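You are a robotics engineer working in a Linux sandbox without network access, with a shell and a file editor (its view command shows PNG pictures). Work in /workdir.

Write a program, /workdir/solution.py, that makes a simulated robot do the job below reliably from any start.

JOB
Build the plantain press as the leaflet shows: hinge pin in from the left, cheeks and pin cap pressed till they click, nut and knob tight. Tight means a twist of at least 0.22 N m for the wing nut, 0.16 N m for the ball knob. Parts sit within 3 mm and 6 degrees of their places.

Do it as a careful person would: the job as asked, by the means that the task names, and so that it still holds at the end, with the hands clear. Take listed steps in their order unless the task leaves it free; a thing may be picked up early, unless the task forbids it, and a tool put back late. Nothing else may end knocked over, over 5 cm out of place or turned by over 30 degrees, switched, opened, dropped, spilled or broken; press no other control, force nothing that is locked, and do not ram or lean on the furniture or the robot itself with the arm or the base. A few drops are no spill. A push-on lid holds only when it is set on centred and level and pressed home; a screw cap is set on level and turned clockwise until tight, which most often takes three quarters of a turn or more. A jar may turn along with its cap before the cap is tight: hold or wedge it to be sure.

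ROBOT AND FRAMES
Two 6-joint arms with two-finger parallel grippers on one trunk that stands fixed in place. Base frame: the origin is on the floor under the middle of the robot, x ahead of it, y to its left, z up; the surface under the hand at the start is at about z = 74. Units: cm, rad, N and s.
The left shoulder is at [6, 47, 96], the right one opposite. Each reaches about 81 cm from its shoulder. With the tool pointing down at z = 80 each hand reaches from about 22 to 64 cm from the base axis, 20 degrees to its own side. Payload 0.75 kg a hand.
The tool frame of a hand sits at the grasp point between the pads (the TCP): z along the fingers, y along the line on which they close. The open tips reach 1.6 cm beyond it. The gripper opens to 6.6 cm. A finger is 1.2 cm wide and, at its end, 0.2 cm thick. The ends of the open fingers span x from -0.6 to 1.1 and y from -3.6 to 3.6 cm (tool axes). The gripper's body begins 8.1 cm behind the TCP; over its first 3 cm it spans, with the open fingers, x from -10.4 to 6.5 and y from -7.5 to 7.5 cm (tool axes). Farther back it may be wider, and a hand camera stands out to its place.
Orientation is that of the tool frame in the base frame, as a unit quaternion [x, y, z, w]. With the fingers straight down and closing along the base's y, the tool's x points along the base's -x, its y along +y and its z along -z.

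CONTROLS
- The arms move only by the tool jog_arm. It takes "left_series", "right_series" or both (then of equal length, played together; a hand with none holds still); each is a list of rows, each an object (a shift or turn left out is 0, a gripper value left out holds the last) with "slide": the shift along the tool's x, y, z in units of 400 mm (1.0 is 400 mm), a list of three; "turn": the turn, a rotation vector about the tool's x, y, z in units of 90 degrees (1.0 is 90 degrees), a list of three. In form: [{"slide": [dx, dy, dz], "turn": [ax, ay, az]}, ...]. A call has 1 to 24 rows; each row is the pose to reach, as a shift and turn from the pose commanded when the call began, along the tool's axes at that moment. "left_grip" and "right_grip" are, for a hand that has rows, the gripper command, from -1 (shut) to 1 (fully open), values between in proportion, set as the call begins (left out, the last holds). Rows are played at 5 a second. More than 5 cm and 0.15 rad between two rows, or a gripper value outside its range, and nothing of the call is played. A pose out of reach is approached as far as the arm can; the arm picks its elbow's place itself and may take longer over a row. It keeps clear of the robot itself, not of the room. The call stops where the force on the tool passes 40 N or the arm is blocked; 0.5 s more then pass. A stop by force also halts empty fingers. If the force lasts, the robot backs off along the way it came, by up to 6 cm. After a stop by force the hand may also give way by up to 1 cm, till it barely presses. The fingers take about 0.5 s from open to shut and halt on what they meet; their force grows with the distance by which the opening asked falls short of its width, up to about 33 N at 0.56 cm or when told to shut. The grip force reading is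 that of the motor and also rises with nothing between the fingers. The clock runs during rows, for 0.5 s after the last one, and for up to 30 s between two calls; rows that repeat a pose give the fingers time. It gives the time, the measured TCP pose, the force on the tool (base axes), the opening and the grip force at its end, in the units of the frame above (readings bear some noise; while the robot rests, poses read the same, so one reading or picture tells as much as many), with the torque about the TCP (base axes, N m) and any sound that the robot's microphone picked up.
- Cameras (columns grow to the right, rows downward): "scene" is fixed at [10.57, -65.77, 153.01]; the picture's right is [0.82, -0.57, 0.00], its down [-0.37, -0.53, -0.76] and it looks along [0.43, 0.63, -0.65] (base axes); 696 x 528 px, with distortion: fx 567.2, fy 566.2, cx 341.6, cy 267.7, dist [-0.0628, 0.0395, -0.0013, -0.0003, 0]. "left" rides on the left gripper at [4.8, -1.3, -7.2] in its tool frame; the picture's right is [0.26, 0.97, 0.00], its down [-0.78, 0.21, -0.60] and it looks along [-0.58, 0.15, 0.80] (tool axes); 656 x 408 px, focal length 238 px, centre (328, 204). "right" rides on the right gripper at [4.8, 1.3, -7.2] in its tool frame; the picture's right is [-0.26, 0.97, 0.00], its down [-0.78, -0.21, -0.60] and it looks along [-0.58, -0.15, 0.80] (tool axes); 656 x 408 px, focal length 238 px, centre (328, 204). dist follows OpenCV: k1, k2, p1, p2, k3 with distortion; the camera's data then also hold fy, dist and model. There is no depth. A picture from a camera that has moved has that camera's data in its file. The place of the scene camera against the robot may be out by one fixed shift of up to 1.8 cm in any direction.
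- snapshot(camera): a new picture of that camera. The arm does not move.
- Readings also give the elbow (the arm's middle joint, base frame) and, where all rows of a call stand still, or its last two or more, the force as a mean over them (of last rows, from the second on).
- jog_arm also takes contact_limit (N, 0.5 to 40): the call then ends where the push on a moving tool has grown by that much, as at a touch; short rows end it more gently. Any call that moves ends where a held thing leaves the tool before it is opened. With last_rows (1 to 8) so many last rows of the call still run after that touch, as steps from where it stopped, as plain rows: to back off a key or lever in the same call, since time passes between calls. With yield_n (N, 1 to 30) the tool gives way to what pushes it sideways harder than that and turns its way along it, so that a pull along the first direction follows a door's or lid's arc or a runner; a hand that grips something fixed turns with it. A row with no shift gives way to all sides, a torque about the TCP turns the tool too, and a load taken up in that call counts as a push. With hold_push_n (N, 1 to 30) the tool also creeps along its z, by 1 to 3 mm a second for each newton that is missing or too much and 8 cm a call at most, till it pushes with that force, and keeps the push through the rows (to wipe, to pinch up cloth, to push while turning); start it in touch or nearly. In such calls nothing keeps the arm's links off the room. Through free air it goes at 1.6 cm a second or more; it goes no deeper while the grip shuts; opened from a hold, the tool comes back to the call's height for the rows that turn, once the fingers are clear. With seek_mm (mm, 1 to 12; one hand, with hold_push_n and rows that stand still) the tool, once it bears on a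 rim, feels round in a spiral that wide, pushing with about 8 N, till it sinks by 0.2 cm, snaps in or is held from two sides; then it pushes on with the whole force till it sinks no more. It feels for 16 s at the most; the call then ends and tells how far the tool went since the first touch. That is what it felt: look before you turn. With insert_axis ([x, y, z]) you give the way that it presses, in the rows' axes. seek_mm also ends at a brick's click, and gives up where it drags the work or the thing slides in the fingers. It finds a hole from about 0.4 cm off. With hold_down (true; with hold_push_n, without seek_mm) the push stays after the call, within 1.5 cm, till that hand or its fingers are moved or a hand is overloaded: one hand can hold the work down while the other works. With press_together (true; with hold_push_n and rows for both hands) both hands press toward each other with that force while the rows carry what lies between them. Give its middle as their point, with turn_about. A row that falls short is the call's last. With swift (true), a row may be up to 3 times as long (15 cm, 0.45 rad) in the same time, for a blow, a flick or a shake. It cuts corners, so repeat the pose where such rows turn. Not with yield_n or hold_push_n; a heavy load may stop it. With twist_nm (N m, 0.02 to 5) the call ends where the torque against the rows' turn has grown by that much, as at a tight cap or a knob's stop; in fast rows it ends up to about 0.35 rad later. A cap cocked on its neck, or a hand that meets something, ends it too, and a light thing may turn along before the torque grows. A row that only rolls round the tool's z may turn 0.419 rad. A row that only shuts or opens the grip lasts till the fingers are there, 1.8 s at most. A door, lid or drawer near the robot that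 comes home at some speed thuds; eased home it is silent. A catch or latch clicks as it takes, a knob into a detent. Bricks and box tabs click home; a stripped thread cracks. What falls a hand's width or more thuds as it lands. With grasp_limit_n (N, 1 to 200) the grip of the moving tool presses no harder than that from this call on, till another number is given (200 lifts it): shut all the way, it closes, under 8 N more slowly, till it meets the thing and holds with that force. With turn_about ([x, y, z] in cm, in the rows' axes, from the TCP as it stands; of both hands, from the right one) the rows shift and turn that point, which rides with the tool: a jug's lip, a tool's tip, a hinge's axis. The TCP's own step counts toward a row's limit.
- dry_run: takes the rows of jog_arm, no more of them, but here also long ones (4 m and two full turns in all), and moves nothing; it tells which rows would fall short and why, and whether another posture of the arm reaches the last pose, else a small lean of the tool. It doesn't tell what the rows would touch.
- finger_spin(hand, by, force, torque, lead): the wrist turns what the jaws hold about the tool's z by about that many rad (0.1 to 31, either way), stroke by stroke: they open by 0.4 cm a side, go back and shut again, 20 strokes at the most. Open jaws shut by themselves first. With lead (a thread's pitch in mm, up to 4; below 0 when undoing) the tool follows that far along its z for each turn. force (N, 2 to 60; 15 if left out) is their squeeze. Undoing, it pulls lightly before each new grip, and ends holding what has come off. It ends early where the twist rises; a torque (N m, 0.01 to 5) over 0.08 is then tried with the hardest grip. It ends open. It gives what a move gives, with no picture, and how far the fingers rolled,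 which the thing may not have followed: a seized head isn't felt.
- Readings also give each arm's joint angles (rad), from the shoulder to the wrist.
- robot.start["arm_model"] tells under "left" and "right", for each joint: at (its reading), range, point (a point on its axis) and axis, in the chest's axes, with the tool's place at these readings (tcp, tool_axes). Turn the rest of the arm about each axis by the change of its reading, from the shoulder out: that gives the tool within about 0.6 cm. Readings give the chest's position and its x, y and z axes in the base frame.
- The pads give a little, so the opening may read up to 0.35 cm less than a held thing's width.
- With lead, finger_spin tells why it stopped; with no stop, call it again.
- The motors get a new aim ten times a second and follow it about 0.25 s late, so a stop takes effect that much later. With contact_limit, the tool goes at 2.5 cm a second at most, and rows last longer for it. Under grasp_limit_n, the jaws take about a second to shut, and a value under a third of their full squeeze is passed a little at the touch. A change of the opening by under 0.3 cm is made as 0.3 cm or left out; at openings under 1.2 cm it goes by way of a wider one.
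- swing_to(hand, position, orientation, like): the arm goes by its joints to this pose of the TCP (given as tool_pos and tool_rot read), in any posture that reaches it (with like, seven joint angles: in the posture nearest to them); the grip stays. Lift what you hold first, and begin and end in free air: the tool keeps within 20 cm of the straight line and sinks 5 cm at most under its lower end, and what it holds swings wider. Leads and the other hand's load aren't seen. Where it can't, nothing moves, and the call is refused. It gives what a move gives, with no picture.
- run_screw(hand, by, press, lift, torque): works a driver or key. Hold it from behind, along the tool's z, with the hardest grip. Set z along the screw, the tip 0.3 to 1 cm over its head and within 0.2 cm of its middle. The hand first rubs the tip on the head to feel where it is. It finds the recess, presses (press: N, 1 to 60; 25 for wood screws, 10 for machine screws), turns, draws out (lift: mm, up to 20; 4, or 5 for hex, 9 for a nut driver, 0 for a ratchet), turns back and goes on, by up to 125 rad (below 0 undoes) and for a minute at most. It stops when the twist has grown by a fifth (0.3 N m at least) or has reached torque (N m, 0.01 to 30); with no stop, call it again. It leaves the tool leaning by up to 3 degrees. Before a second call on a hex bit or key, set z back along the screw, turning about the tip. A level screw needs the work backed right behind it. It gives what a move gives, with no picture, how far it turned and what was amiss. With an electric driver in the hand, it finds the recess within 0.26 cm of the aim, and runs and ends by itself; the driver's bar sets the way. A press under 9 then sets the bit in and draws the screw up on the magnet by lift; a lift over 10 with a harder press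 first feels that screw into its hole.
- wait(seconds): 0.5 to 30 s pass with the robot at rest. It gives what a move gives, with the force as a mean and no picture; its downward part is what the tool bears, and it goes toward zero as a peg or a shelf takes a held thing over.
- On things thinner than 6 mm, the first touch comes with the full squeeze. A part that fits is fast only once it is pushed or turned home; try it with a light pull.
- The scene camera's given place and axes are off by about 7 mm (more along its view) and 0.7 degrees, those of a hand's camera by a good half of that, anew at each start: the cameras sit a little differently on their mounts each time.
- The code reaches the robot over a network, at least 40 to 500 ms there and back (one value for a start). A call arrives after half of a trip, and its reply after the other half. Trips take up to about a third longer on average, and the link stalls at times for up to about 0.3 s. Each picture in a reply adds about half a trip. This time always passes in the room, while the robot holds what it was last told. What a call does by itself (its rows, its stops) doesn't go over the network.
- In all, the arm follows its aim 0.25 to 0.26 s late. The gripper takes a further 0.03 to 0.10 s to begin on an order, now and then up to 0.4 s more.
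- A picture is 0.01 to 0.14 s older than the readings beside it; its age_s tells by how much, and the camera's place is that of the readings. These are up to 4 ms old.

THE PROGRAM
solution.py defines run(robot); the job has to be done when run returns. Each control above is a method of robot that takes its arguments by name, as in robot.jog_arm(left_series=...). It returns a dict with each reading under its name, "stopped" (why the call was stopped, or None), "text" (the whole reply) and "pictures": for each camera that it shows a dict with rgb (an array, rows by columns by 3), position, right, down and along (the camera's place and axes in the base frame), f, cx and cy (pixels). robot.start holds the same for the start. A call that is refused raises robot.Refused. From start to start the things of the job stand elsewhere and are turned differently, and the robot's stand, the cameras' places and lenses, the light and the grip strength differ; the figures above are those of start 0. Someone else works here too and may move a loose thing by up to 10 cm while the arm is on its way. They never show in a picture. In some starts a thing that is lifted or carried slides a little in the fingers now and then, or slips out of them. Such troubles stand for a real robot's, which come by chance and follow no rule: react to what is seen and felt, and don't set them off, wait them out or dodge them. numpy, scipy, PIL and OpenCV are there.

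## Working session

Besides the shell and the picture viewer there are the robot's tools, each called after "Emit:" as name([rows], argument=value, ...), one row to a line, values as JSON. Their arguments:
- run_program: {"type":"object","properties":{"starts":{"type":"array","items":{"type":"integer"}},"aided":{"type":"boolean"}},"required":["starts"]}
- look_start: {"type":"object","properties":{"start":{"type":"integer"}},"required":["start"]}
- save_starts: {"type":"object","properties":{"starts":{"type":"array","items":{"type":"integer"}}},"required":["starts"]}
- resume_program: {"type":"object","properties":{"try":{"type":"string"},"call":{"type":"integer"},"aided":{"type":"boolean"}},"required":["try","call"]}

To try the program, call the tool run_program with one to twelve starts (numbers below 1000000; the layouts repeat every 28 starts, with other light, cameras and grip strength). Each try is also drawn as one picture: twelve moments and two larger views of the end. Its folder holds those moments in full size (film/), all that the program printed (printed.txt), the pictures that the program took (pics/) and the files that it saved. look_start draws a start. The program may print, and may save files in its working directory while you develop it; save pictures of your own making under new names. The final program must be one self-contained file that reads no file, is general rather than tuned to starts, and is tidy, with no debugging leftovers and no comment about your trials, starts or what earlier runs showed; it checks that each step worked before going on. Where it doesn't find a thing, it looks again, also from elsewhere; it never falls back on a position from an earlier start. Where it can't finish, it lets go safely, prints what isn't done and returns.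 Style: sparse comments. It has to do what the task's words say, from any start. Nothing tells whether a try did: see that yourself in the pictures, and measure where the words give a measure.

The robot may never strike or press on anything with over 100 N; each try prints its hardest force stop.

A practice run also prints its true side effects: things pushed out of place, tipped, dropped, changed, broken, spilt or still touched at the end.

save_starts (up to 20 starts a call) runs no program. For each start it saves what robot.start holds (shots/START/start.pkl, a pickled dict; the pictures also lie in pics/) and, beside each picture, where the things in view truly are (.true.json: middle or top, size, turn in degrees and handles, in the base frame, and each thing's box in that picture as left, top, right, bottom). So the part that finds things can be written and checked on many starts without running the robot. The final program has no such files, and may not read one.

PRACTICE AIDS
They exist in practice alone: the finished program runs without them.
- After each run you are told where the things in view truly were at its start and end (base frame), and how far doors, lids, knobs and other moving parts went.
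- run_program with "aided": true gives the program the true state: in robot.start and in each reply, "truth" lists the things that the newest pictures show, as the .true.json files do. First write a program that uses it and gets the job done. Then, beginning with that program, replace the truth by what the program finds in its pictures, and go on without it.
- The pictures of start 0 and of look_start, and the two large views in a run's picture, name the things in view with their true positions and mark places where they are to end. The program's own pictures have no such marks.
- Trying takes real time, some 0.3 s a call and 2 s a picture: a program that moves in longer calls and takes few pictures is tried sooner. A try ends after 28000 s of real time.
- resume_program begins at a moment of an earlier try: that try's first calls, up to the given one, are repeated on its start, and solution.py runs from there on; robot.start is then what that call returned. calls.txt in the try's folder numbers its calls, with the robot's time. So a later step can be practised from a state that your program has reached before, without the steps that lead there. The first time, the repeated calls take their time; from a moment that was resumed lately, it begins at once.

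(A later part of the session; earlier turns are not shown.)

Emit:
run_program(starts=[0,1,2,3,4,5,6,7,8,9,10,11], aided=true)

```text
start 0: the program ran to its end; ended at 2484 s after 1096 calls; force stops 0; side effects: press die on the floor; picture: runs/058_start0/film.png
truly, at the start (base frame, cm): press base middle [58.1, 11.1, 75.2], turned -87.0 degrees; lever stop middle [44.3, 41.8, 77.7], turned -89.0 degrees; cup mould middle [60.1, 30.2, 76.6], turned -89.0 degrees; punch middle [45.6, 29.9, 78.8], turned -89.0 degrees; press lever middle [48.5, -17.2, 78.1], turned -92.0 degrees; hinge pin middle [51.8, 38.9, 76.8], turned 1.0 degrees; thick washer middle [41.1, -8.4, 76.3], turned -92.0 degrees; hinge cheek middle [59.8, 44.7, 79.4], turned -89.0 degrees; hinge cheek middle [59.9, 38.7, 79.4], turned -89.0 degrees; pin cap middle [41.3, -1.9, 76.2], turned -2.0 degrees; wing nut middle [49.3, -3.7, 76.3], turned -92.0 degrees; ball knob middle [56.7, -5.4, 77.7], turned -92.0 degrees; press board middle [52.5, 36.0, 75.4], turned -89.0 degrees; lever board middle [49.1, -9.7, 75.4], turned -92.0 degrees
truly, at the end (base frame, cm): press base middle [35.3, 10.3, 75.2], turned -91.0 degrees; lever stop middle [44.2, 42.0, 77.7], turned -89.0 degrees; punch middle [50.7, 52.5, 77.7], turned -89.0 degrees; press lever middle [48.5, -17.2, 78.1], turned -92.0 degrees; hinge pin middle [51.7, 39.0, 76.8], turned 1.0 degrees; thick washer middle [39.3, -2.9, 76.5], turned -144.0 degrees; hinge cheek middle [59.7, 44.7, 79.4], turned -89.0 degrees; hinge cheek middle [59.8, 38.7, 79.4], turned -89.0 degrees; pin cap middle [42.9, -41.7, 75.0], turned 90.0 degrees; wing nut middle [49.3, -3.7, 76.3], turned -92.0 degrees; ball knob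 middle [56.8, -5.5, 77.7], turned -92.0 degrees; press board middle [52.3, 36.1, 75.4], turned -89.0 degrees; lever board middle [49.1, -9.7, 75.4], turned -92.0 degrees
73 89.93 -0.4  11.6   1.12]
[990 2240s v276] locate cup 10 0.17 0.33 [47.47 19.73 89.93 -0.4  11.6   1.12]
[994 2251s v277] locate cup 11 0.24 0.33 [47.47 19.73 89.93 -0.4  11.6   1.12]
[997 2257s v278] locate cup 12 0.19 0.33 [47.47 19.73 89.93 -0.4  11.6   1.12]
[1001 2267s v279] locate cup 13 0.23 0.33 [47.47 19.73 89.93 -0.4  11.6   1.12]
[1004 2274s v280] locate cup 14 0.23 0.33 [47.47 19.73 89.93 -0.4  11.6   1.12]
[1008 2286s v281] locate cup 15 0.26 0.33 [47.47 19.73 89.93 -0.4  11.6   1.12]
[1013 2299s v282] locate cup 16 0.4 0.33 [47.47 19.73 89.93 -0.4  11.6   1.12]
[1016 2305s v283] locate cup 17 0.13 0.33 [47.47 19.73 89.93 -0.4  11.6   1.12]
[1019 2310s v284] locate cup 18 0.28 0.33 [47.47 19.73 89.93 -0.4  11.6   1.12]
[1022 2317s v285] locate cup 19 0.4 0.33 [47.47 19.73 89.93 -0.4  11.6   1.12]
[1022 2317s v285] LOCATED cup None TRUTH [[[27.6, 71.6, 1.3], 37.0, 180]]
Trouble: the cup is nowhere to be seen
[1029 2331s v286] locate cup 0 0.17 0 None
[1032 2335s v287] locate cup 1 0.24 0 None
[1035 2341s v288] locate cup 2 0.27 0 None
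[1038 2346s v289] locate cup 3 0.29 0 None
[1041 2352s v290] locate cup 4 0.14 0 None
[1044 2357s v291] locate cup 5 0.19 0 None
[1047 2362s v292] locate cup 6 0.24 0 None
[1052 2374s v294] locate cup 7 0.68 0.33 [ 45.18  20.91  76.39 179.14   1.95  -0.81]
[1055 2380s v295] locate cup 8 0.11 0.33 [ 45.18  20.91  76.39 179.14   1.95  -0.81]
[1058 2387s v296] locate cup 9 0.17 0.33 [ 45.18  20.91  76.39 179.14   1.95  -0.81]
[1062 2399s v297] locate cup 10 0.19 0.33 [ 45.18  20.91  76.39 179.14   1.95  -0.81]
[1066 2410s v298] locate cup 11 0.33 0.33 [ 45.18  20.91  76.39 179.14   1.95  -0.81]
[1069 2416s v299] locate cup 12 0.18 0.33 [ 45.18  20.91  76.39 179.14   1.95  -0.81]
[1073 2427s v300] locate cup 13 0.26 0.33 [ 45.18  20.91  76.39 179.14   1.95  -0.81]
[1076 2434s v301] locate cup 14 0.19 0.33 [ 45.18  20.91  76.39 179.14   1.95  -0.81]
[1080 2445s v302] locate cup 15 0.15 0.33 [ 45.18  20.91  76.39 179.14   1.95  -0.81]
[1085 2459s v303] locate cup 16 0.36 0.33 [ 45.18  20.91  76.39 179.14   1.95  -0.81]
[1088 2465s v304] locate cup 17 0.13 0.33 [ 45.18  20.91  76.39 179.14   1.95  -0.81]
[1091 2470s v305] locate cup 18 0.26 0.33 [ 45.18  20.91  76.39 179.14   1.95  -0.81]
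[1094 2477s v306] locate cup 19 0.23 0.33 [ 45.18  20.91  76.39 179.14   1.95  -0.81]
[1094 2477s v306] LOCATED cup None TRUTH [[[27.6, 71.6, 1.3], 37.0, 180]]
Trouble: the cup is nowhere to be seen
[1094 2477s v306] RESULT cup False

start 1: the program ran to its end; ended at 1171 s after 490 calls; force stops 1, the hardest at 40 N; side effects: none; picture: runs/058_start1/film.png
truly, at the start (base frame, cm): press base middle [55.8, 9.7, 75.2], turned -88.0 degrees; lever stop middle [45.8, 40.8, 77.7], turned -77.0 degrees; cup mould middle [63.6, 32.6, 76.6], turned -77.0 degrees; punch middle [49.5, 29.3, 78.8], turned -77.0 degrees; press lever middle [53.6, -23.8, 78.1], turned -103.0 degrees; hinge pin middle [53.8, 39.4, 76.8], turned 13.0 degrees; thick washer middle [48.1, -13.8, 76.3], turned -103.0 degrees; hinge cheek middle [60.3, 46.7, 79.4], turned -77.0 degrees; hinge cheek middle [61.7, 40.8, 79.4], turned -77.0 degrees; pin cap middle [49.6, -7.4, 76.2], turned -13.0 degrees; wing nut middle [57.0, -10.7, 76.3], turned -103.0 degrees; ball knob middle [64.0, -13.9, 77.7], turned -103.0 degrees; lever board middle [55.7, -16.6, 75.4], turned -103.0 degrees; press board middle [55.0, 36.7, 75.4], turned -77.0 degrees
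truly, at the end (base frame, cm): press base middle [36.6, 7.6, 75.2], turned -88.0 degrees; lever stop middle [43.3, 23.6, 75.1], turned -149.0 degrees; cup mould middle [63.9, 32.7, 76.6], turned -76.0 degrees; punch middle [49.6, 29.1, 78.8], turned -76.0 degrees; press lever middle [53.6, -23.8, 78.1], turned -103.0 degrees; hinge pin middle [52.3, 51.8, 74.7], turned -88.0 degrees; thick washer middle [48.1, -13.8, 76.3], turned -103.0 degrees; hinge cheek middle [45.0, 10.6, 79.0], turned 92.0 degrees; hinge cheek middle [61.8, 40.9, 79.4], turned -76.0 degrees; pin cap middle [43.3, -41.4, 74.9], turned 109.0 degrees; wing nut middle [57.0, -10.7, 76.3], turned -103.0 degrees; ball knob middle [64.0, -13.9, 77.7], turned -103.0 degrees; press board middle [55.1, 36.7, 75.4], turned -76.0 degrees; lever board middle [55.7, -16.6, 75.4], turned -103.0 degrees
ay([43.1, 23.2, 76.5]), 'z', array([-0.08, -0.24,  0.97]), 'yaw 13') TRUTH [[[43.2, 23.3, 75.1], -147.0, 90]]
Trouble: the fingers have missed the stop
[355 846s v94] locate stop 0 0.83 0.8 [43.25 23.68 74.07 13.55 -5.16 12.78]
[360 860s v96] locate stop 1 0.76 0.8 [43.25 23.68 74.07 13.55 -5.16 12.78]
[360 860s v96] LOCATED stop (array([43.1, 23.1, 76.4]), 'z', array([-0.06, -0.24,  0.97]), 'yaw 13') TRUTH [[[43.2, 23.3, 75.1], -147.0, 90]]
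Trouble: the fingers have missed the stop
[381 903s v100] locate stop 0 0.82 0.75 [42.92 22.91 74.01  3.   -0.6  13.67]
[386 917s v102] locate stop 1 0.72 0.75 [42.92 22.91 74.01  3.   -0.6  13.67]
[391 930s v104] locate stop 2 0.7 0.75 [42.92 22.91 74.01  3.   -0.6  13.67]
[396 944s v106] locate stop 3 0.68 0.75 [42.92 22.91 74.01  3.   -0.6  13.67]
[396 944s v106] LOCATED stop (array([42.9, 22.8, 76.4]), 'z', array([-0.  , -0.05,  1.  ]), 'yaw 14') TRUTH [[[43.2, 23.3, 75.1], -147.0, 90]]
Trouble: the fingers have missed the stop
[416 984s v110] locate stop 0 0.72 0.68 [43.3  23.1  73.96  2.45 -2.88  4.58]
[421 999s v112] locate stop 1 0.77 0.7 [41.89 25.3  75.17 89.12 27.82 26.49]
[426 1012s v114] locate stop 2 0.71 0.7 [41.89 25.3  75.17 89.12 27.82 26.49]
[431 1027s v116] locate stop 3 0.72 0.7 [41.89 25.3  75.17 89.12 27.82 26.49]
[434 1032s v117] locate stop 4 0.52 0.7 [41.89 25.3  75.17 89.12 27.82 26.49]
[434 1032s v117] LOCATED stop (array([43.2, 23.4, 75.1]), 'z', array([ 0.57, -0.82, -0.04]), 'yaw 34') TRUTH [[[43.2, 23.3, 75.1], -147.0, 90]]
[434 1032s v117] turning stop 26.01 left [  43.94   22.32   75.7   -71.82 -136.5   -17.91] 2.19 -28
[447 1062s v119]  ROBOT jog_arm ['stopped in row 2 (left hand): the force on the tool passed its limit at 40 N (the readings are from after the stop)']
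[450 1067s v120] rest stop 1.13 [ 36.02  24.    74.    -0.03  -0.4  -10.82] [ 36.67  25.18  77.76  96.37  80.87 -60.97]
[459 1090s v121] put [ 0.05  0.04 -0.56  0.09  0.05  0.31] [ 0.9 -1.5  0.9]
[467 1114s v123] locate stop 0 0.69 0.67 [42.91 23.33 73.94  1.35 -1.07 30.74]
[470 1120s v124] locate stop 1 0.45 0.67 [42.91 23.33 73.94  1.35 -1.07 30.74]
[475 1136s v126] locate stop 2 0.76 0.7 [43.04 24.11 73.95 -0.51 -4.22 12.87]
[480 1151s v128] locate stop 3 0.72 0.7 [43.04 24.11 73.95 -0.51 -4.22 12.87]
[480 1151s v128] LOCATED stop (array([42.9, 24.1, 76.3]), 'z', array([-0.07,  0.  ,  1.  ]), 'yaw 13') TRUTH [[[43.3, 23.6, 75.1], -149.0, 90]]
Trouble: the fingers have missed the stop
[488 1165s v130] RESULT stop False

start 2: the program ran to its end; ended at 969 s after 392 calls; force stops 0; side effects: none; picture: runs/058_start2/film.png
truly, at the start (base frame, cm): press base middle [54.3, 10.0, 75.2], turned -97.0 degrees; lever stop middle [51.1, 44.0, 77.7], turned -110.0 degrees; cup mould middle [61.6, 27.4, 76.6], turned -110.0 degrees; punch middle [48.0, 32.3, 78.8], turned -110.0 degrees; press lever middle [58.7, -22.4, 78.1], turned -89.0 degrees; hinge pin middle [57.1, 38.5, 76.8], turned -20.0 degrees; thick washer middle [51.0, -14.0, 76.3], turned -89.0 degrees; hinge cheek middle [66.6, 41.1, 79.4], turned -110.0 degrees; hinge cheek middle [64.5, 35.4, 79.4], turned -110.0 degrees; pin cap middle [50.9, -7.5, 76.2], turned 1.0 degrees; wing nut middle [58.9, -8.9, 76.3], turned -89.0 degrees; ball knob middle [66.4, -10.3, 77.7], turned -89.0 degrees; lever board middle [59.0, -14.9, 75.4], turned -89.0 degrees; press board middle [56.6, 35.6, 75.4], turned -110.0 degrees
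truly, at the end (base frame, cm): press base middle [37.3, 6.5, 75.2], turned -99.0 degrees; lever stop middle [51.1, 44.0, 77.7], turned -110.0 degrees; cup mould middle [61.7, 27.4, 76.6], turned -110.0 degrees; punch middle [52.1, 53.2, 77.7], turned 178.0 degrees; press lever middle [58.5, -22.6, 78.1], turned -89.0 degrees; hinge pin middle [50.6, 47.0, 75.6], turned 85.0 degrees; thick washer middle [50.6, -14.3, 76.3], turned -89.0 degrees; hinge cheek middle [66.6, 41.1, 79.4], turned -110.0 degrees; hinge cheek middle [64.5, 35.4, 79.4], turned -110.0 degrees; pin cap middle [50.5, -7.8, 76.2], turned 1.0 degrees; wing nut middle [17.5, -9.0, 74.9], turned 19.0 degrees; ball knob middle [49.0, -42.0, 76.5], turned 162.0 degrees; press board middle [56.6, 35.6, 75.4], turned -110.0 degrees; lever board middle [58.6, -15.1, 75.4], turned -89.0 degrees
ATED nut (array([77.7, -0.7, 74.9]), 'z', array([-0.48, -0.88,  0.04]), 'yaw -119') TRUTH [[[17.5, -9.0, 74.9], 19.0, 90]]
Trouble: the nut lies out of reach
Trouble: the nut lies out of reach
Trouble: the nut lies out of reach
Trouble: the nut lies out of reach
Trouble: the nut lies out of reach
Trouble: the nut lies out of reach
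[247 653s v61] RESULT nut False
[260 680s v64]  ROBOT jog_arm ['heard: thud']
[260 680s v64] DROPPED punch [45.14 23.66 88.  ]
[269 699s v66] locate punch 0 0.92 0.9 [ 48.86  25.66  78.36  36.58 116.33  61.5 ]
[269 699s v66] LOCATED punch (array([51.7, 27.4, 77. ]), 'z', array([ 0.79,  0.48, -0.38]), 'yaw 97') TRUTH [[[52.0, 27.4, 77.0], -38.0, 113]]
[269 699s v66] turning punch 14.62 left [  51.1    27.01   78.3    44.56 -160.35    5.47] 4.43 -14
[279 720s v69] rest punch 14.0 [31.91 23.8  77.16 90.15 66.38 15.37] [  33.92   22.01   77.03  -57.02 -156.65   -7.  ]
[285 735s v70] put [ 0.03  0.02  0.01 -0.11 -0.15  0.11] [-3.   2.7  3.5]
[292 750s v72] locate punch 0 0.95 0.98 [32.51 24.36 77.16 76.62 80.07 -4.69]
[292 750s v72] LOCATED punch (array([34.8, 21.9, 75.9]), 'z', array([ 0.63, -0.69, -0.35]), 'yaw -7') TRUTH [[[35.1, 22.0, 75.8], -99.0, 113]]
[292 750s v72] turning punch 9.16 left [  34.47   22.24   76.91  -58.85 -134.54  -18.55] 4.43 None
[302 770s v75] rest punch 9.83 [ 34.15  22.64  74.46  17.05   5.26 -59.57] [ 34.1   22.69  77.31  99.84  83.77 -57.64]
[309 789s v76] put [ 0.19  0.18 -0.    0.2  -0.46  0.18] [-0.9  1.3  3. ]
[317 810s v78] locate punch 0 0.93 0.95 [34.68 22.96 74.13 -0.28 -0.71 17.15]
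[317 810s v78] LOCATED punch (array([34.6, 23. , 77.8]), 'z', array([-0.01,  0.  ,  1.  ]), 'yaw 17') TRUTH [[[35.0, 23.0, 77.7], 111.0, 0]]
[330 842s v81] RESULT punch True
[343 869s v84]  ROBOT jog_arm ['heard: thud']
[343 869s v84] DROPPED pin [53.36 29.17 91.71]
[353 887s v86] locate pin 0 0.63 0.59 [ 53.82  29.01  75.96   6.7   -2.06 -16.41]
[358 896s v88] locate pin 1 0.62 0.59 [ 53.82  29.01  75.96   6.7   -2.06 -16.41]
[363 904s v90] locate pin 2 0.67 0.62 [ 53.83  28.97  75.97   7.37  -1.17 -16.59]
[368 914s v92] locate pin 3 0.88 0.65 [ 53.77  29.08  75.87   6.1    0.95 -16.92]
[373 924s v94] locate pin 4 0.67 0.65 [ 53.77  29.08  75.87   6.1    0.95 -16.92]
[378 932s v96] locate pin 5 0.66 0.65 [ 53.77  29.08  75.87   6.1    0.95 -16.92]
[378 932s v96] LOCATED pin (array([52.8, 25.9, 75.5]), 'z', array([ 0.  , -0.11,  0.99]), 'yaw -17') TRUTH [[[53.0, 25.8, 75.7], 135.0, 96]]
[392 969s v99] RESULT pin True

start 3: the program ran to its end; ended at 1116 s after 430 calls; force stops 0; side effects: none; picture: runs/058_start3/film.png
truly, at the start (base frame, cm): press base middle [51.7, 8.9, 75.2], turned -89.0 degrees; lever stop middle [56.1, 37.3, 77.7], turned -72.0 degrees; cup mould middle [74.5, 30.6, 76.6], turned -72.0 degrees; punch middle [60.7, 26.2, 78.8], turned -72.0 degrees; press lever middle [55.4, -22.5, 78.1], turned -69.0 degrees; hinge pin middle [64.1, 36.6, 76.8], turned 18.0 degrees; thick washer middle [45.2, -17.3, 76.3], turned -69.0 degrees; hinge cheek middle [70.1, 44.4, 79.4], turned -72.0 degrees; hinge cheek middle [71.9, 38.7, 79.4], turned -72.0 degrees; pin cap middle [42.9, -11.2, 76.2], turned 21.0 degrees; wing nut middle [51.0, -9.8, 76.3], turned -69.0 degrees; ball knob middle [58.5, -8.5, 77.7], turned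 -69.0 degrees; lever board middle [53.1, -15.4, 75.4], turned -69.0 degrees
truly, at the end (base frame, cm): press base middle [35.6, 6.2, 75.2], turned -90.0 degrees; lever stop middle [30.1, 6.1, 77.5], turned -108.0 degrees; cup mould middle [74.3, 30.6, 76.6], turned -72.0 degrees; punch middle [60.1, 27.6, 78.8], turned -84.0 degrees; press lever middle [55.3, -22.7, 78.1], turned -69.0 degrees; hinge pin middle [63.9, 36.6, 76.8], turned 18.0 degrees; thick washer middle [45.0, -17.6, 76.3], turned -69.0 degrees; hinge cheek middle [69.9, 44.4, 79.4], turned -72.0 degrees; hinge cheek middle [64.1, 15.8, 74.7], turned 41.0 degrees; pin cap middle [42.7, -11.5, 76.2], turned -159.0 degrees; wing nut middle [43.6, -10.0, 76.4], turned -40.0 degrees; ball knob middle [47.8, -41.9, 76.5], turned 102.0 degrees; lever board middle [52.8, -15.6, 75.4], turned -69.0 degrees
]]
Trouble: the fingers have missed the right cheek
[279 768s v68] locate right cheek 0 0.78 0.83 [ 43.96   9.17  76.16  -2.15   1.7  -89.62]
[284 783s v70] locate right cheek 1 0.79 0.83 [ 43.96   9.17  76.16  -2.15   1.7  -89.62]
[284 783s v70] LOCATED right cheek (array([44.1,  9.2, 80.2]), 'z', array([0.04, 0.01, 1.  ]), 'yaw -90') TRUTH [[[69.9, 44.4, 79.4], -72.0, 0], [[64.1, 15.8, 74.7], 41.0, 90]]
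Trouble: the right cheek is not where it was
[297 815s v73] locate right cheek 0 0.81 0.8 [43.74 10.12 76.52 -4.56 -0.13 88.97]
[302 831s v75] locate right cheek 1 0.78 0.8 [43.74 10.12 76.52 -4.56 -0.13 88.97]
[302 831s v75] LOCATED right cheek (array([43.5, 10.3, 80.5]), 'z', array([-0.05,  0.05,  1.  ]), 'yaw 89') TRUTH [[[69.9, 44.4, 79.4], -72.0, 0], [[64.1, 15.8, 74.7], 41.0, 90]]
Trouble: the fingers have missed the right cheek
[325 882s v79] locate right cheek 0 0.76 0.76 [  39.06    3.72   76.41    0.42   -4.04 -179.6 ]
[330 897s v81] locate right cheek 1 0.84 0.95 [24.95  6.31 74.09 -2.71 -4.41 90.77]
[330 897s v81] LOCATED right cheek (array([24.6,  6.2, 78.1]), 'z', array([-0.08, -0.02,  1.  ]), 'yaw 91') TRUTH [[[69.9, 44.4, 79.4], -72.0, 0], [[64.1, 15.8, 74.7], 41.0, 90]]
Trouble: the fingers have missed the right cheek
[348 940s v85] locate right cheek 0 0.87 0.86 [ 41.19  10.12  76.45  -3.07  -3.95 -92.71]
[348 940s v85] LOCATED right cheek (array([41.2, 10.4, 80.5]), 'z', array([-0.01,  0.08,  1.  ]), 'yaw -93') TRUTH [[[69.9, 44.4, 79.4], -72.0, 0], [[64.1, 15.8, 74.7], 41.0, 90]]
Trouble: the fingers have missed the right cheek
[358 962s v87] RESULT right cheek False
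[374 999s v90]  ROBOT jog_arm ['heard: thud']
[374 999s v90] DROPPED stop [45.81 25.44 88.67]
[383 1020s v92] locate stop 0 0.85 0.89 [ 57.85  29.52  76.22  76.03 -55.64 -56.47]
[383 1020s v92] LOCATED stop (array([55.6, 28.8, 76.3]), 'z', array([-0.95, -0.3 ,  0.01]), 'yaw -72') TRUTH [[[54.9, 28.5, 76.3], -73.0, 91]]
[383 1020s v92] turning stop 3.94 left [ 54.65  28.5   77.1  -20.08 129.75   9.15] 2.19 49
[394 1042s v95] rest stop 0.09 [  34.     22.     74.     -0.05   -0.04 -109.99] [  35.05   21.61   77.34  -24.41 -138.45   -8.83]
[399 1059s v96] put [-0.07  0.07 -0.02 -0.24  0.04  0.1 ] [ 1.7 -1.2  5.6]
[406 1076s v98] locate stop 0 1.05 1.05 [  34.13   22.     73.97    0.22   -0.41 -110.  ]
[406 1076s v98] LOCATED stop (array([34.1, 22. , 76.3]), 'z', array([-0.01,  0.  ,  1.  ]), 'yaw -110') TRUTH [[[33.4, 22.0, 76.3], -98.0, 0]]
[430 1115s v107] RESULT stop True

start 4: the program ran to its end; ended at 854 s after 342 calls; force stops 0; side effects: none; picture: runs/058_start4/film.png
truly, at the start (base frame, cm): press base middle [52.0, 10.4, 75.2], turned -97.0 degrees; lever stop middle [47.8, 44.8, 77.7], turned -102.0 degrees; cup mould middle [60.5, 30.0, 76.6], turned -102.0 degrees; punch middle [46.3, 32.9, 78.8], turned -102.0 degrees; press lever middle [53.2, -19.5, 78.1], turned -89.0 degrees; hinge pin middle [54.4, 40.3, 76.8], turned -12.0 degrees; thick washer middle [45.4, -11.2, 76.3], turned -89.0 degrees; hinge cheek middle [63.5, 44.2, 79.4], turned -102.0 degrees; hinge cheek middle [62.2, 38.3, 79.4], turned -102.0 degrees; pin cap middle [45.2, -4.7, 76.2], turned 2.0 degrees; wing nut middle [53.3, -6.0, 76.3], turned -89.0 degrees; ball knob middle [60.8, -7.4, 77.7], turned -89.0 degrees; press board middle [54.4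, 37.4, 75.4], turned -102.0 degrees; lever board middle [53.4, -12.0, 75.4], turned -89.0 degrees
truly, at the end (base frame, cm): press base middle [36.3, 9.2, 75.2], turned -97.0 degrees; lever stop middle [47.7, 44.8, 77.7], turned -102.0 degrees; cup mould middle [60.5, 30.0, 76.6], turned -102.0 degrees; punch middle [51.2, 53.2, 77.7], turned -94.0 degrees; press lever middle [52.9, -19.8, 78.1], turned -88.0 degrees; hinge pin middle [49.5, 46.6, 75.9], turned 107.0 degrees; thick washer middle [45.0, -11.5, 76.3], turned -88.0 degrees; hinge cheek middle [63.4, 44.2, 79.4], turned -102.0 degrees; hinge cheek middle [62.2, 38.3, 79.4], turned -102.0 degrees; pin cap middle [44.8, -5.0, 76.2], turned 2.0 degrees; wing nut middle [59.5, 0.7, 75.0], turned 46.0 degrees; ball knob middle [47.5, -40.3, 75.7], turned -101.0 degrees; press board middle [54.3, 37.4, 75.4], turned -102.0 degrees; lever board middle [53.0, -12.3, 75.4], turned -88.0 degrees
.43 0.59 [ 58.61   0.89  74.86  72.44  68.38 -73.78]
[160 430s v43] locate nut 4 0.45 0.59 [ 58.61   0.89  74.86  72.44  68.38 -73.78]
[165 456s v45] locate nut 5 0.65 0.71 [ 60.24  -0.04  73.82  -1.51   0.43 -52.05]
[165 456s v45] LOCATED nut (array([60.3, -0. , 74.8]), 'z', array([0.02, 0.02, 1.  ]), 'yaw -52') TRUTH [[[59.5, 0.7, 75.0], 46.0, 82]]
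Trouble: the nut lies out of reach
Trouble: the nut lies out of reach
Trouble: the nut lies out of reach
Trouble: the nut lies out of reach
Trouble: the nut lies out of reach
Trouble: the nut lies out of reach
[205 530s v50] RESULT nut False
[219 563s v53]  ROBOT jog_arm ['heard: thud']
[219 563s v53] DROPPED punch [41.77 16.63 88.45]
[228 585s v55] locate punch 0 0.87 0.96 [45.13 18.54 76.16 96.4  -1.38 65.88]
[228 585s v55] LOCATED punch (array([47.5, 15.8, 76.2]), 'z', array([ 0.67, -0.75,  0.01]), 'yaw 85') TRUTH [[[47.5, 16.0, 76.2], -138.0, 90]]
[228 585s v55] turning punch 23.29 left [ 46.85  16.62  77.09  73.66 164.24  -0.  ] 4.42 0
[243 615s v58] rest punch 14.02 [29.35 25.58 76.21 99.02 10.45 75.69] [ 31.57  24.05  77.96  61.56 169.14   0.  ]
[247 626s v59] put [-0.09 -0.05  0.1  -0.06  0.17  0.17] [-3.7  3.4 10.7]
[254 644s v61] locate punch 0 0.96 0.92 [ 29.07  25.09  76.18 110.09 -53.39 123.72]
[254 644s v61] LOCATED punch (array([32.2, 23.3, 76.2]), 'z', array([ 0.87, -0.5 ,  0.01]), 'yaw 172') TRUTH [[[32.1, 23.4, 76.2], -121.0, 90]]
[254 644s v61] turning punch 0.75 left [  31.7    23.57   76.76  -37.83 -140.75  -11.93] 4.42 None
[264 665s v64] rest punch 0.72 [ 32.    24.    74.     0.11   0.06 101.77] [ 32.11  24.75  77.11 103.55  86.89 -53.84]
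[271 686s v65] put [-0.06 -0.08 -0.06  0.21  0.22  0.12] [-1.4  1.4  4.8]
[279 708s v67] locate punch 0 0.99 0.97 [ 32.01  24.08  74.09  -1.28   0.03 140.99]
[279 708s v67] LOCATED punch (array([31.9, 24.1, 77.7]), 'z', array([-0.02,  0.01,  1.  ]), 'yaw 141') TRUTH [[[31.9, 24.2, 77.7], -132.0, 0]]
[293 742s v70] RESULT punch True
[307 773s v73]  ROBOT jog_arm ['heard: thud']
[307 773s v73] DROPPED pin [53.26 37.63 91.89]
[315 789s v74] locate pin 0 0.33 0 None
[320 800s v76] locate pin 1 0.7 0.74 [38.65 30.71 75.95  2.46  2.18 49.55]
[325 811s v78] locate pin 2 0.57 0.74 [38.65 30.71 75.95  2.46  2.18 49.55]
[328 818s v79] locate pin 3 0.41 0.74 [38.65 30.71 75.95  2.46  2.18 49.55]
[328 818s v79] LOCATED pin (array([41.2, 28.5, 75.8]), 'z', array([ 0.05, -0.02,  1.  ]), 'yaw 50') TRUTH [[[41.1, 28.6, 75.6], 48.0, 90]]
[342 853s v82] RESULT pin True

start 5: the program ran to its end; ended at 892 s after 397 calls; force stops 3, the hardest at 40 N; side effects: none; picture: runs/058_start5/film.png
truly, at the start (base frame, cm): press base middle [60.1, 11.0, 75.2], turned -93.0 degrees; lever stop middle [50.7, 40.1, 77.7], turned -71.0 degrees; cup mould middle [69.2, 33.7, 76.6], turned -71.0 degrees; punch middle [55.5, 29.1, 78.8], turned -71.0 degrees; press lever middle [53.9, -22.6, 78.1], turned -82.0 degrees; hinge pin middle [58.8, 39.6, 76.8], turned 19.0 degrees; thick washer middle [45.1, -15.2, 76.3], turned -82.0 degrees; hinge cheek middle [64.6, 47.4, 79.4], turned -71.0 degrees; hinge cheek middle [66.5, 41.7, 79.4], turned -71.0 degrees; pin cap middle [44.2, -8.8, 76.2], turned 8.0 degrees; wing nut middle [52.4, -9.2, 76.3], turned -82.0 degrees; ball knob middle [60.0, -9.6, 77.7], turned -82.0 degrees; lever board middle [53.2, -15.1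, 75.4], turned -82.0 degrees
truly, at the end (base frame, cm): press base middle [37.2, 6.3, 75.2], turned -92.0 degrees; lever stop middle [50.6, 40.3, 77.7], turned -72.0 degrees; cup mould middle [38.2, 6.2, 77.1], turned -100.0 degrees; punch middle [52.1, 52.0, 77.7], turned 90.0 degrees; press lever middle [53.8, -22.6, 78.1], turned -82.0 degrees; hinge pin middle [58.6, 39.6, 76.8], turned 18.0 degrees; thick washer middle [52.9, -41.6, 74.2], turned -87.0 degrees; hinge cheek middle [64.5, 47.5, 79.4], turned -72.0 degrees; hinge cheek middle [66.4, 41.8, 79.4], turned -72.0 degrees; pin cap middle [34.1, -31.5, 75.0], turned -48.0 degrees; wing nut middle [52.3, -9.2, 76.3], turned -82.0 degrees; ball knob middle [59.9, -9.6, 77.7], turned -82.0 degrees; lever board middle [53.1, -15.1, 75.4], turned -82.0 degrees; press board middle [60.0, 37.1, 75.4], turned -72.0 degrees
48] LOCATED cap (array([37.9,  6.5, 77.1]), 'z', array([ 0.13, -0.99, -0.06]), 'yaw 8') TRUTH [[[38.6, 7.0, 75.8], -45.0, 90]]
[197 446s v48] turning cap 13.87 right [  37.97    5.87   78.07 -105.7    92.27   48.17] 1.99 49
[212 476s v50]  ROBOT jog_arm ['stopped in row 2 (right hand): the force on the tool passed its limit at 40 N (the readings are from after the stop)']
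Trouble: the fingers have missed the cap
[223 503s v52] locate cap 0 0.79 0.8 [36.36  6.13 77.91 87.55  9.21  3.17]
[228 516s v54] locate cap 1 0.78 0.8 [36.36  6.13 77.91 87.55  9.21  3.17]
[228 516s v54] LOCATED cap (array([36.3,  6.1, 77. ]), 'z', array([ 0.14, -0.99,  0.03]), 'yaw 4') TRUTH [[[37.2, 6.6, 75.7], -109.0, 180]]
[228 516s v54] turning cap 13.8 right [  36.39    5.47   78.07 -105.93   92.08   48.28] 2.08 49
[244 549s v57] rest cap 12.89 [ 28.41 -15.38  75.56  24.17  -5.8  -33.34] [  29.09  -14.13   75.7    73.51 -127.33   23.89]
[254 573s v58] put [ 0.02  0.04 -0.18  0.05  0.05  0.26] [-2.  -1.6  5.7]
[261 589s v60] locate cap 0 0.97 0.99 [ 28.72 -14.59  74.88   0.13  -0.09 -35.83]
[261 589s v60] LOCATED cap (array([ 28.2, -15.3,  74.9]), 'z', array([-0., -0.,  1.]), 'yaw -36') TRUTH [[[28.4, -15.4, 75.0], 146.0, 90]]
[277 627s v63] RESULT cap True
[289 652s v66]  ROBOT jog_arm ['heard: thud']
[289 652s v66] DROPPED punch [51.72 23.43 87.97]
[296 664s v67] locate punch 0 0.32 0 None
[301 685s v69] locate punch 1 0.94 0.98 [ 31.7   19.98  76.16  88.33  13.84 -16.03]
[301 685s v69] LOCATED punch (array([31.6, 16.4, 76.2]), 'z', array([-0.02, -1.  ,  0.02]), 'yaw -20') TRUTH [[[31.9, 16.3, 76.2], -1.0, 90]]
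[301 685s v69] turning punch 1.06 left [  31.64   16.94   76.75 -108.58 -106.24  -34.23] 4.41 -35
[312 710s v72] rest punch 0.71 [ 34.    22.    74.     0.    -0.05 -28.11] [ 34.07  22.51  77.05 104.24  87.47 -53.1 ]
[318 728s v73] put [ 0.18  0.01  0.05 -0.26 -0.41  0.14] [-1.6  0.6  4. ]
[326 751s v75] locate punch 0 0.98 0.96 [ 34.1   21.89  74.07  -0.48  -0.7  -20.04]
[326 751s v75] LOCATED punch (array([34.1, 21.9, 77.7]), 'z', array([-0.01,  0.01,  1.  ]), 'yaw -20') TRUTH [[[34.5, 21.8, 77.7], 64.0, 0]]
[340 786s v78] RESULT punch True
[358 822s v81]  ROBOT jog_arm ['heard: thud']
[358 822s v81] DROPPED cup [64.82 29.39 90.78]
[367 839s v83] locate cup 0 0.96 1.01 [65.16 29.22 75.18 -0.48  0.19 19.18]
[367 839s v83] LOCATED cup (array([65.2, 29.2, 76.5]), 'z', array([0.  , 0.01, 1.  ]), 'yaw 19') TRUTH [[[65.5, 29.1, 76.5], -78.0, 0]]
[397 891s v92] RESULT cup True

start 6: the program ran to its end; ended at 616 s after 302 calls; force stops 0; side effects: none; picture: runs/058_start6/film.png
truly, at the start (base frame, cm): press base middle [55.7, 11.4, 75.2], turned -96.0 degrees; lever stop middle [42.4, 39.3, 77.7], turned -84.0 degrees; cup mould middle [59.0, 28.9, 76.6], turned -84.0 degrees; punch middle [44.6, 27.4, 78.8], turned -84.0 degrees; press lever middle [51.0, -21.8, 78.1], turned -80.0 degrees; hinge pin middle [50.1, 37.0, 76.8], turned 6.0 degrees; thick washer middle [42.0, -14.8, 76.3], turned -80.0 degrees; hinge cheek middle [57.5, 43.4, 79.4], turned -84.0 degrees; hinge cheek middle [58.2, 37.4, 79.4], turned -84.0 degrees; pin cap middle [40.8, -8.4, 76.2], turned 10.0 degrees; wing nut middle [49.0, -8.5, 76.3], turned -80.0 degrees; ball knob middle [56.6, -8.6, 77.7], turned -80.0 degrees; lever board middle [50.0, -14.4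, 75.4], turned -80.0 degrees; press board middle [51.0, 34.1, 75.4], turned -84.0 degrees
truly, at the end (base frame, cm): press base middle [36.4, 6.5, 75.2], turned -97.0 degrees; lever stop middle [42.4, 39.3, 77.7], turned -84.0 degrees; cup mould middle [37.3, 6.5, 77.1], turned -103.0 degrees; punch middle [51.5, 51.7, 77.7], turned -91.0 degrees; press lever middle [50.9, -21.9, 78.1], turned -80.0 degrees; hinge pin middle [50.1, 37.0, 76.8], turned 6.0 degrees; thick washer middle [51.2, -43.6, 74.2], turned -87.0 degrees; hinge cheek middle [57.5, 43.4, 79.4], turned -84.0 degrees; hinge cheek middle [58.2, 37.4, 79.4], turned -84.0 degrees; pin cap middle [45.9, -42.3, 74.9], turned -87.0 degrees; wing nut middle [48.9, -8.5, 76.3], turned -80.0 degrees; ball knob middle [56.6, -8.7, 77.7], turned -80.0 degrees; lever board middle [50.0, -14.4, 75.4], turned -80.0 degrees; press board middle [51.0, 34.1, 75.4], turned -84.0 degrees
, array([ 0.65, -0.76,  0.02]), 'yaw 65') TRUTH [[[49.9, 13.4, 76.2], -141.0, 90]]
[147 287s v37] turning punch 16.36 left [ 49.33  14.6   77.3   72.15 157.87  -4.41] 4.43 7
[156 303s v40] rest punch 14.02 [27.63 23.91 76.18 91.58 20.22 57.96] [ 29.5   22.31  77.24  59.3  162.93  -3.63]
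[162 316s v41] put [-0.04 -0.12  0.11 -0.02  0.09 -0.05] [-1.2  1.1  0.8]
[169 333s v43] locate punch 0 0.98 0.99 [ 26.99  22.92  76.17 100.21  -5.85  80.09]
[169 333s v43] LOCATED punch (array([29.7, 20.5, 76.2]), 'z', array([ 0.75, -0.66,  0.01]), 'yaw 104') TRUTH [[[29.5, 20.5, 76.2], -131.0, 90]]
[169 333s v43] turning punch 0.62 left [  29.28   20.93   76.74  -51.4  -137.08  -16.21] 4.42 None
[179 353s v46] rest punch 1.15 [29.98 22.01 74.02  0.46  0.5  25.27] [ 30.36  22.71  77.16 118.71  68.54 -65.67]
[185 371s v47] put [ 0.15 -0.23 -0.02 -0.6  -0.24  0.03] [-0.4  0.2  4.8]
[193 394s v49] locate punch 0 0.98 0.99 [30.23 21.94 74.1  -1.3  -0.   94.75]
[193 394s v49] LOCATED punch (array([30.2, 22. , 77.7]), 'z', array([-0.01,  0.01,  1.  ]), 'yaw 95') TRUTH [[[30.0, 21.9, 77.7], -177.0, 0]]
[208 429s v52] RESULT punch True
[220 452s v55]  ROBOT jog_arm ['heard: thud']
[220 452s v55] DROPPED cup [48.87 20.32 90.29]
[229 467s v57] locate cup 0 0.84 0.99 [  39.39   19.15   77.04 -168.76  -10.42  -11.18]
[229 467s v57] LOCATED cup (array([39.5, 19.4, 75.8]), 'z', array([ 0.12,  0.19, -0.97]), 'yaw -71') TRUTH [[[39.4, 19.2, 75.9], -101.0, 166]]
[229 467s v57] turning cup 17.38 left [ 39.6   19.11  76.47 120.04 134.13  -0.  ] 6.06 0
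[239 492s v60] rest cup 16.66 [  29.66   22.     77.15 -158.22   72.45  -16.85] [ 29.7   21.8   76.47 169.14  61.56  -0.  ]
[245 506s v61] put [ 0.09 -0.06  0.05  0.09  0.21 -0.33] [-2.4  2.4  3.4]
[253 521s v63] locate cup 0 1.01 1.04 [  30.21   21.88   76.63 -163.47   74.73   -1.35]
[253 521s v63] LOCATED cup (array([30.2, 21.9, 75.3]), 'z', array([ 0.02, -0.  , -1.  ]), 'yaw -147') TRUTH [[[30.1, 21.8, 75.3], -163.0, 180]]
[253 521s v63] turning cup 47.87 left [  30.83   22.39   75.67   51.1  -137.17   16.11] 5.86 None
[264 546s v66] rest cup 43.41 [ 30.78  23.28  76.67 -25.61 -93.8  122.06] [ 30.36  22.59  77.77 112.01  64.67 -72.74]
[271 567s v67] put [-0.16  0.05  0.    0.28 -0.14  0.4 ] [-2.1  1.3  5.9]
[279 584s v69] locate cup 0 1.0 1.03 [33.46 26.73 73.98 -0.24 -0.16  6.49]
[279 584s v69] LOCATED cup (array([33.5, 26.7, 75.3]), 'z', array([-0.,  0.,  1.]), 'yaw 6') TRUTH [[[33.3, 26.6, 75.3], -97.0, 0]]
[302 615s v78] RESULT cup True

start 7: the program ran to its end; ended at 787 s after 353 calls; force stops 1, the hardest at 40 N; side effects: none; picture: runs/058_start7/film.png
truly, at the start (base frame, cm): press base middle [54.7, 7.5, 75.2], turned -92.0 degrees; lever stop middle [49.1, 35.6, 77.7], turned -74.0 degrees; cup mould middle [67.3, 28.3, 76.6], turned -74.0 degrees; punch middle [53.4, 24.3, 78.8], turned -74.0 degrees; press lever middle [52.4, -23.9, 78.1], turned -106.0 degrees; hinge pin middle [57.1, 34.6, 76.8], turned 16.0 degrees; thick washer middle [47.4, -13.7, 76.3], turned -106.0 degrees; hinge cheek middle [63.3, 42.2, 79.4], turned -74.0 degrees; hinge cheek middle [65.0, 36.5, 79.4], turned -74.0 degrees; pin cap middle [49.1, -7.4, 76.2], turned -15.0 degrees; wing nut middle [56.4, -11.0, 76.3], turned -106.0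 degrees; ball knob middle [63.2, -14.5, 77.7], turned -106.0 degrees; lever board middle [54.8, -16.8, 75.4], turned -106.0 degrees; press board middle [58.4, 32.0, 75.4], turned -74.0 degrees
truly, at the end (base frame, cm): press base middle [35.5, 7.7, 75.2], turned -84.0 degrees; lever stop middle [30.0, 7.1, 77.5], turned 172.0 degrees; cup mould middle [67.1, 28.3, 76.6], turned -74.0 degrees; punch middle [53.4, 24.2, 78.8], turned -74.0 degrees; press lever middle [52.2, -24.1, 78.1], turned -105.0 degrees; hinge pin middle [56.9, 34.6, 76.8], turned 16.0 degrees; thick washer middle [47.0, -13.9, 76.3], turned -105.0 degrees; hinge cheek middle [63.1, 42.2, 79.4], turned -74.0 degrees; hinge cheek middle [55.9, 4.8, 74.7], turned 69.0 degrees; pin cap middle [48.7, -7.6, 76.2], turned -15.0 degrees; wing nut middle [47.2, -42.0, 75.1], turned 5.0 degrees; ball knob middle [50.8, -36.7, 75.7], turned 70.0 degrees; lever board middle [54.5, -17.0, 75.4], turned -105.0 degrees; press board middle [58.2, 32.0, 75.4], turned -74.0 degrees
4, 0.1 , 0.99]), 'yaw 92') TRUTH [[[63.1, 42.2, 79.4], -74.0, 0], [[55.9, 4.8, 74.7], 69.0, 90]]
Trouble: the right cheek is not where it was
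[216 487s v52] locate right cheek 0 0.92 0.85 [44.2  12.21 77.08 87.66  3.04  4.86]
[221 502s v54] locate right cheek 1 0.79 0.85 [44.2  12.21 77.08 87.66  3.04  4.86]
[221 502s v54] LOCATED right cheek (array([44.6,  8.2, 77.2]), 'z', array([ 0.09, -1.  ,  0.04]), 'yaw 6') TRUTH [[[63.1, 42.2, 79.4], -74.0, 0], [[55.9, 4.8, 74.7], 69.0, 90]]
[221 502s v54] turning right cheek 14.55 left [ 44.67   6.9   78.18 121.57 132.75  -0.  ] 4.37 0
Trouble: the right cheek is not where it was
[238 543s v58] locate right cheek 0 0.87 0.92 [ 45.63   6.64  78.74 -78.16  54.59  63.59]
[238 543s v58] LOCATED right cheek (array([45.2, 10.6, 78.8]), 'z', array([-0.1 ,  0.99,  0.02]), 'yaw 82') TRUTH [[[63.1, 42.2, 79.4], -74.0, 0], [[55.9, 4.8, 74.7], 69.0, 90]]
[238 543s v58] turning right cheek 0.37 left [ 45.07  12.07  79.68  92.33 102.37 -42.08] 2.39 49
Trouble: the fingers have missed the right cheek
[258 589s v62] locate right cheek 0 1.05 1.05 [ 45.97   6.5   78.96 -82.4   52.34  57.75]
[258 589s v62] LOCATED right cheek (array([45.6, 10.5, 78.8]), 'z', array([-0.09,  0.99, -0.04]), 'yaw 76') TRUTH [[[63.1, 42.2, 79.4], -74.0, 0], [[55.9, 4.8, 74.7], 69.0, 90]]
[258 589s v62] turning right cheek 0.44 left [ 45.46  11.94  79.62  92.87 102.   -42.32] 2.75 49
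Trouble: the fingers have missed the right cheek
[270 614s v64] RESULT right cheek False
[285 647s v67]  ROBOT jog_arm ['heard: thud']
[285 647s v67] DROPPED stop [45.51 32.84 89.18]
[294 665s v69] locate stop 0 0.74 0.7 [47.1  32.62 76.25 73.76 62.5  61.8 ]
[299 678s v71] locate stop 1 0.73 0.76 [47.12 32.63 76.27 74.14 62.28 61.79]
[304 688s v73] locate stop 2 0.62 0.76 [47.12 32.63 76.27 74.14 62.28 61.79]
[304 688s v73] LOCATED stop (array([49.4, 32.2, 76.2]), 'z', array([ 0.99, -0.17, -0.01]), 'yaw 80') TRUTH [[[49.5, 32.2, 76.3], -100.0, 90]]
[304 688s v73] turning stop 8.79 left [  50.68   32.01   76.88  -13.08 -151.51   -3.26] 2.19 -28
[313 706s v76] rest stop 0.82 [36.01 24.   74.   -0.01 -0.12 -9.97] [ 36.11  24.63  77.68  97.79  82.06 -59.63]
[320 726s v77] put [ 0.23 -0.   -0.14  0.03 -0.24  0.26] [1.4 0.  2. ]
[328 748s v79] locate stop 0 1.05 1.05 [ 36.29  24.06  73.93  -0.32  -0.88 -10.01]
[328 748s v79] LOCATED stop (array([36.3, 24.1, 76.3]), 'z', array([-0.01,  0.01,  1.  ]), 'yaw -10') TRUTH [[[36.3, 24.1, 76.3], -163.0, 0]]
[353 786s v88] RESULT stop True

start 8: the program ran to its end; ended at 721 s after 329 calls; force stops 0; side effects: none; picture: runs/058_start8/film.png
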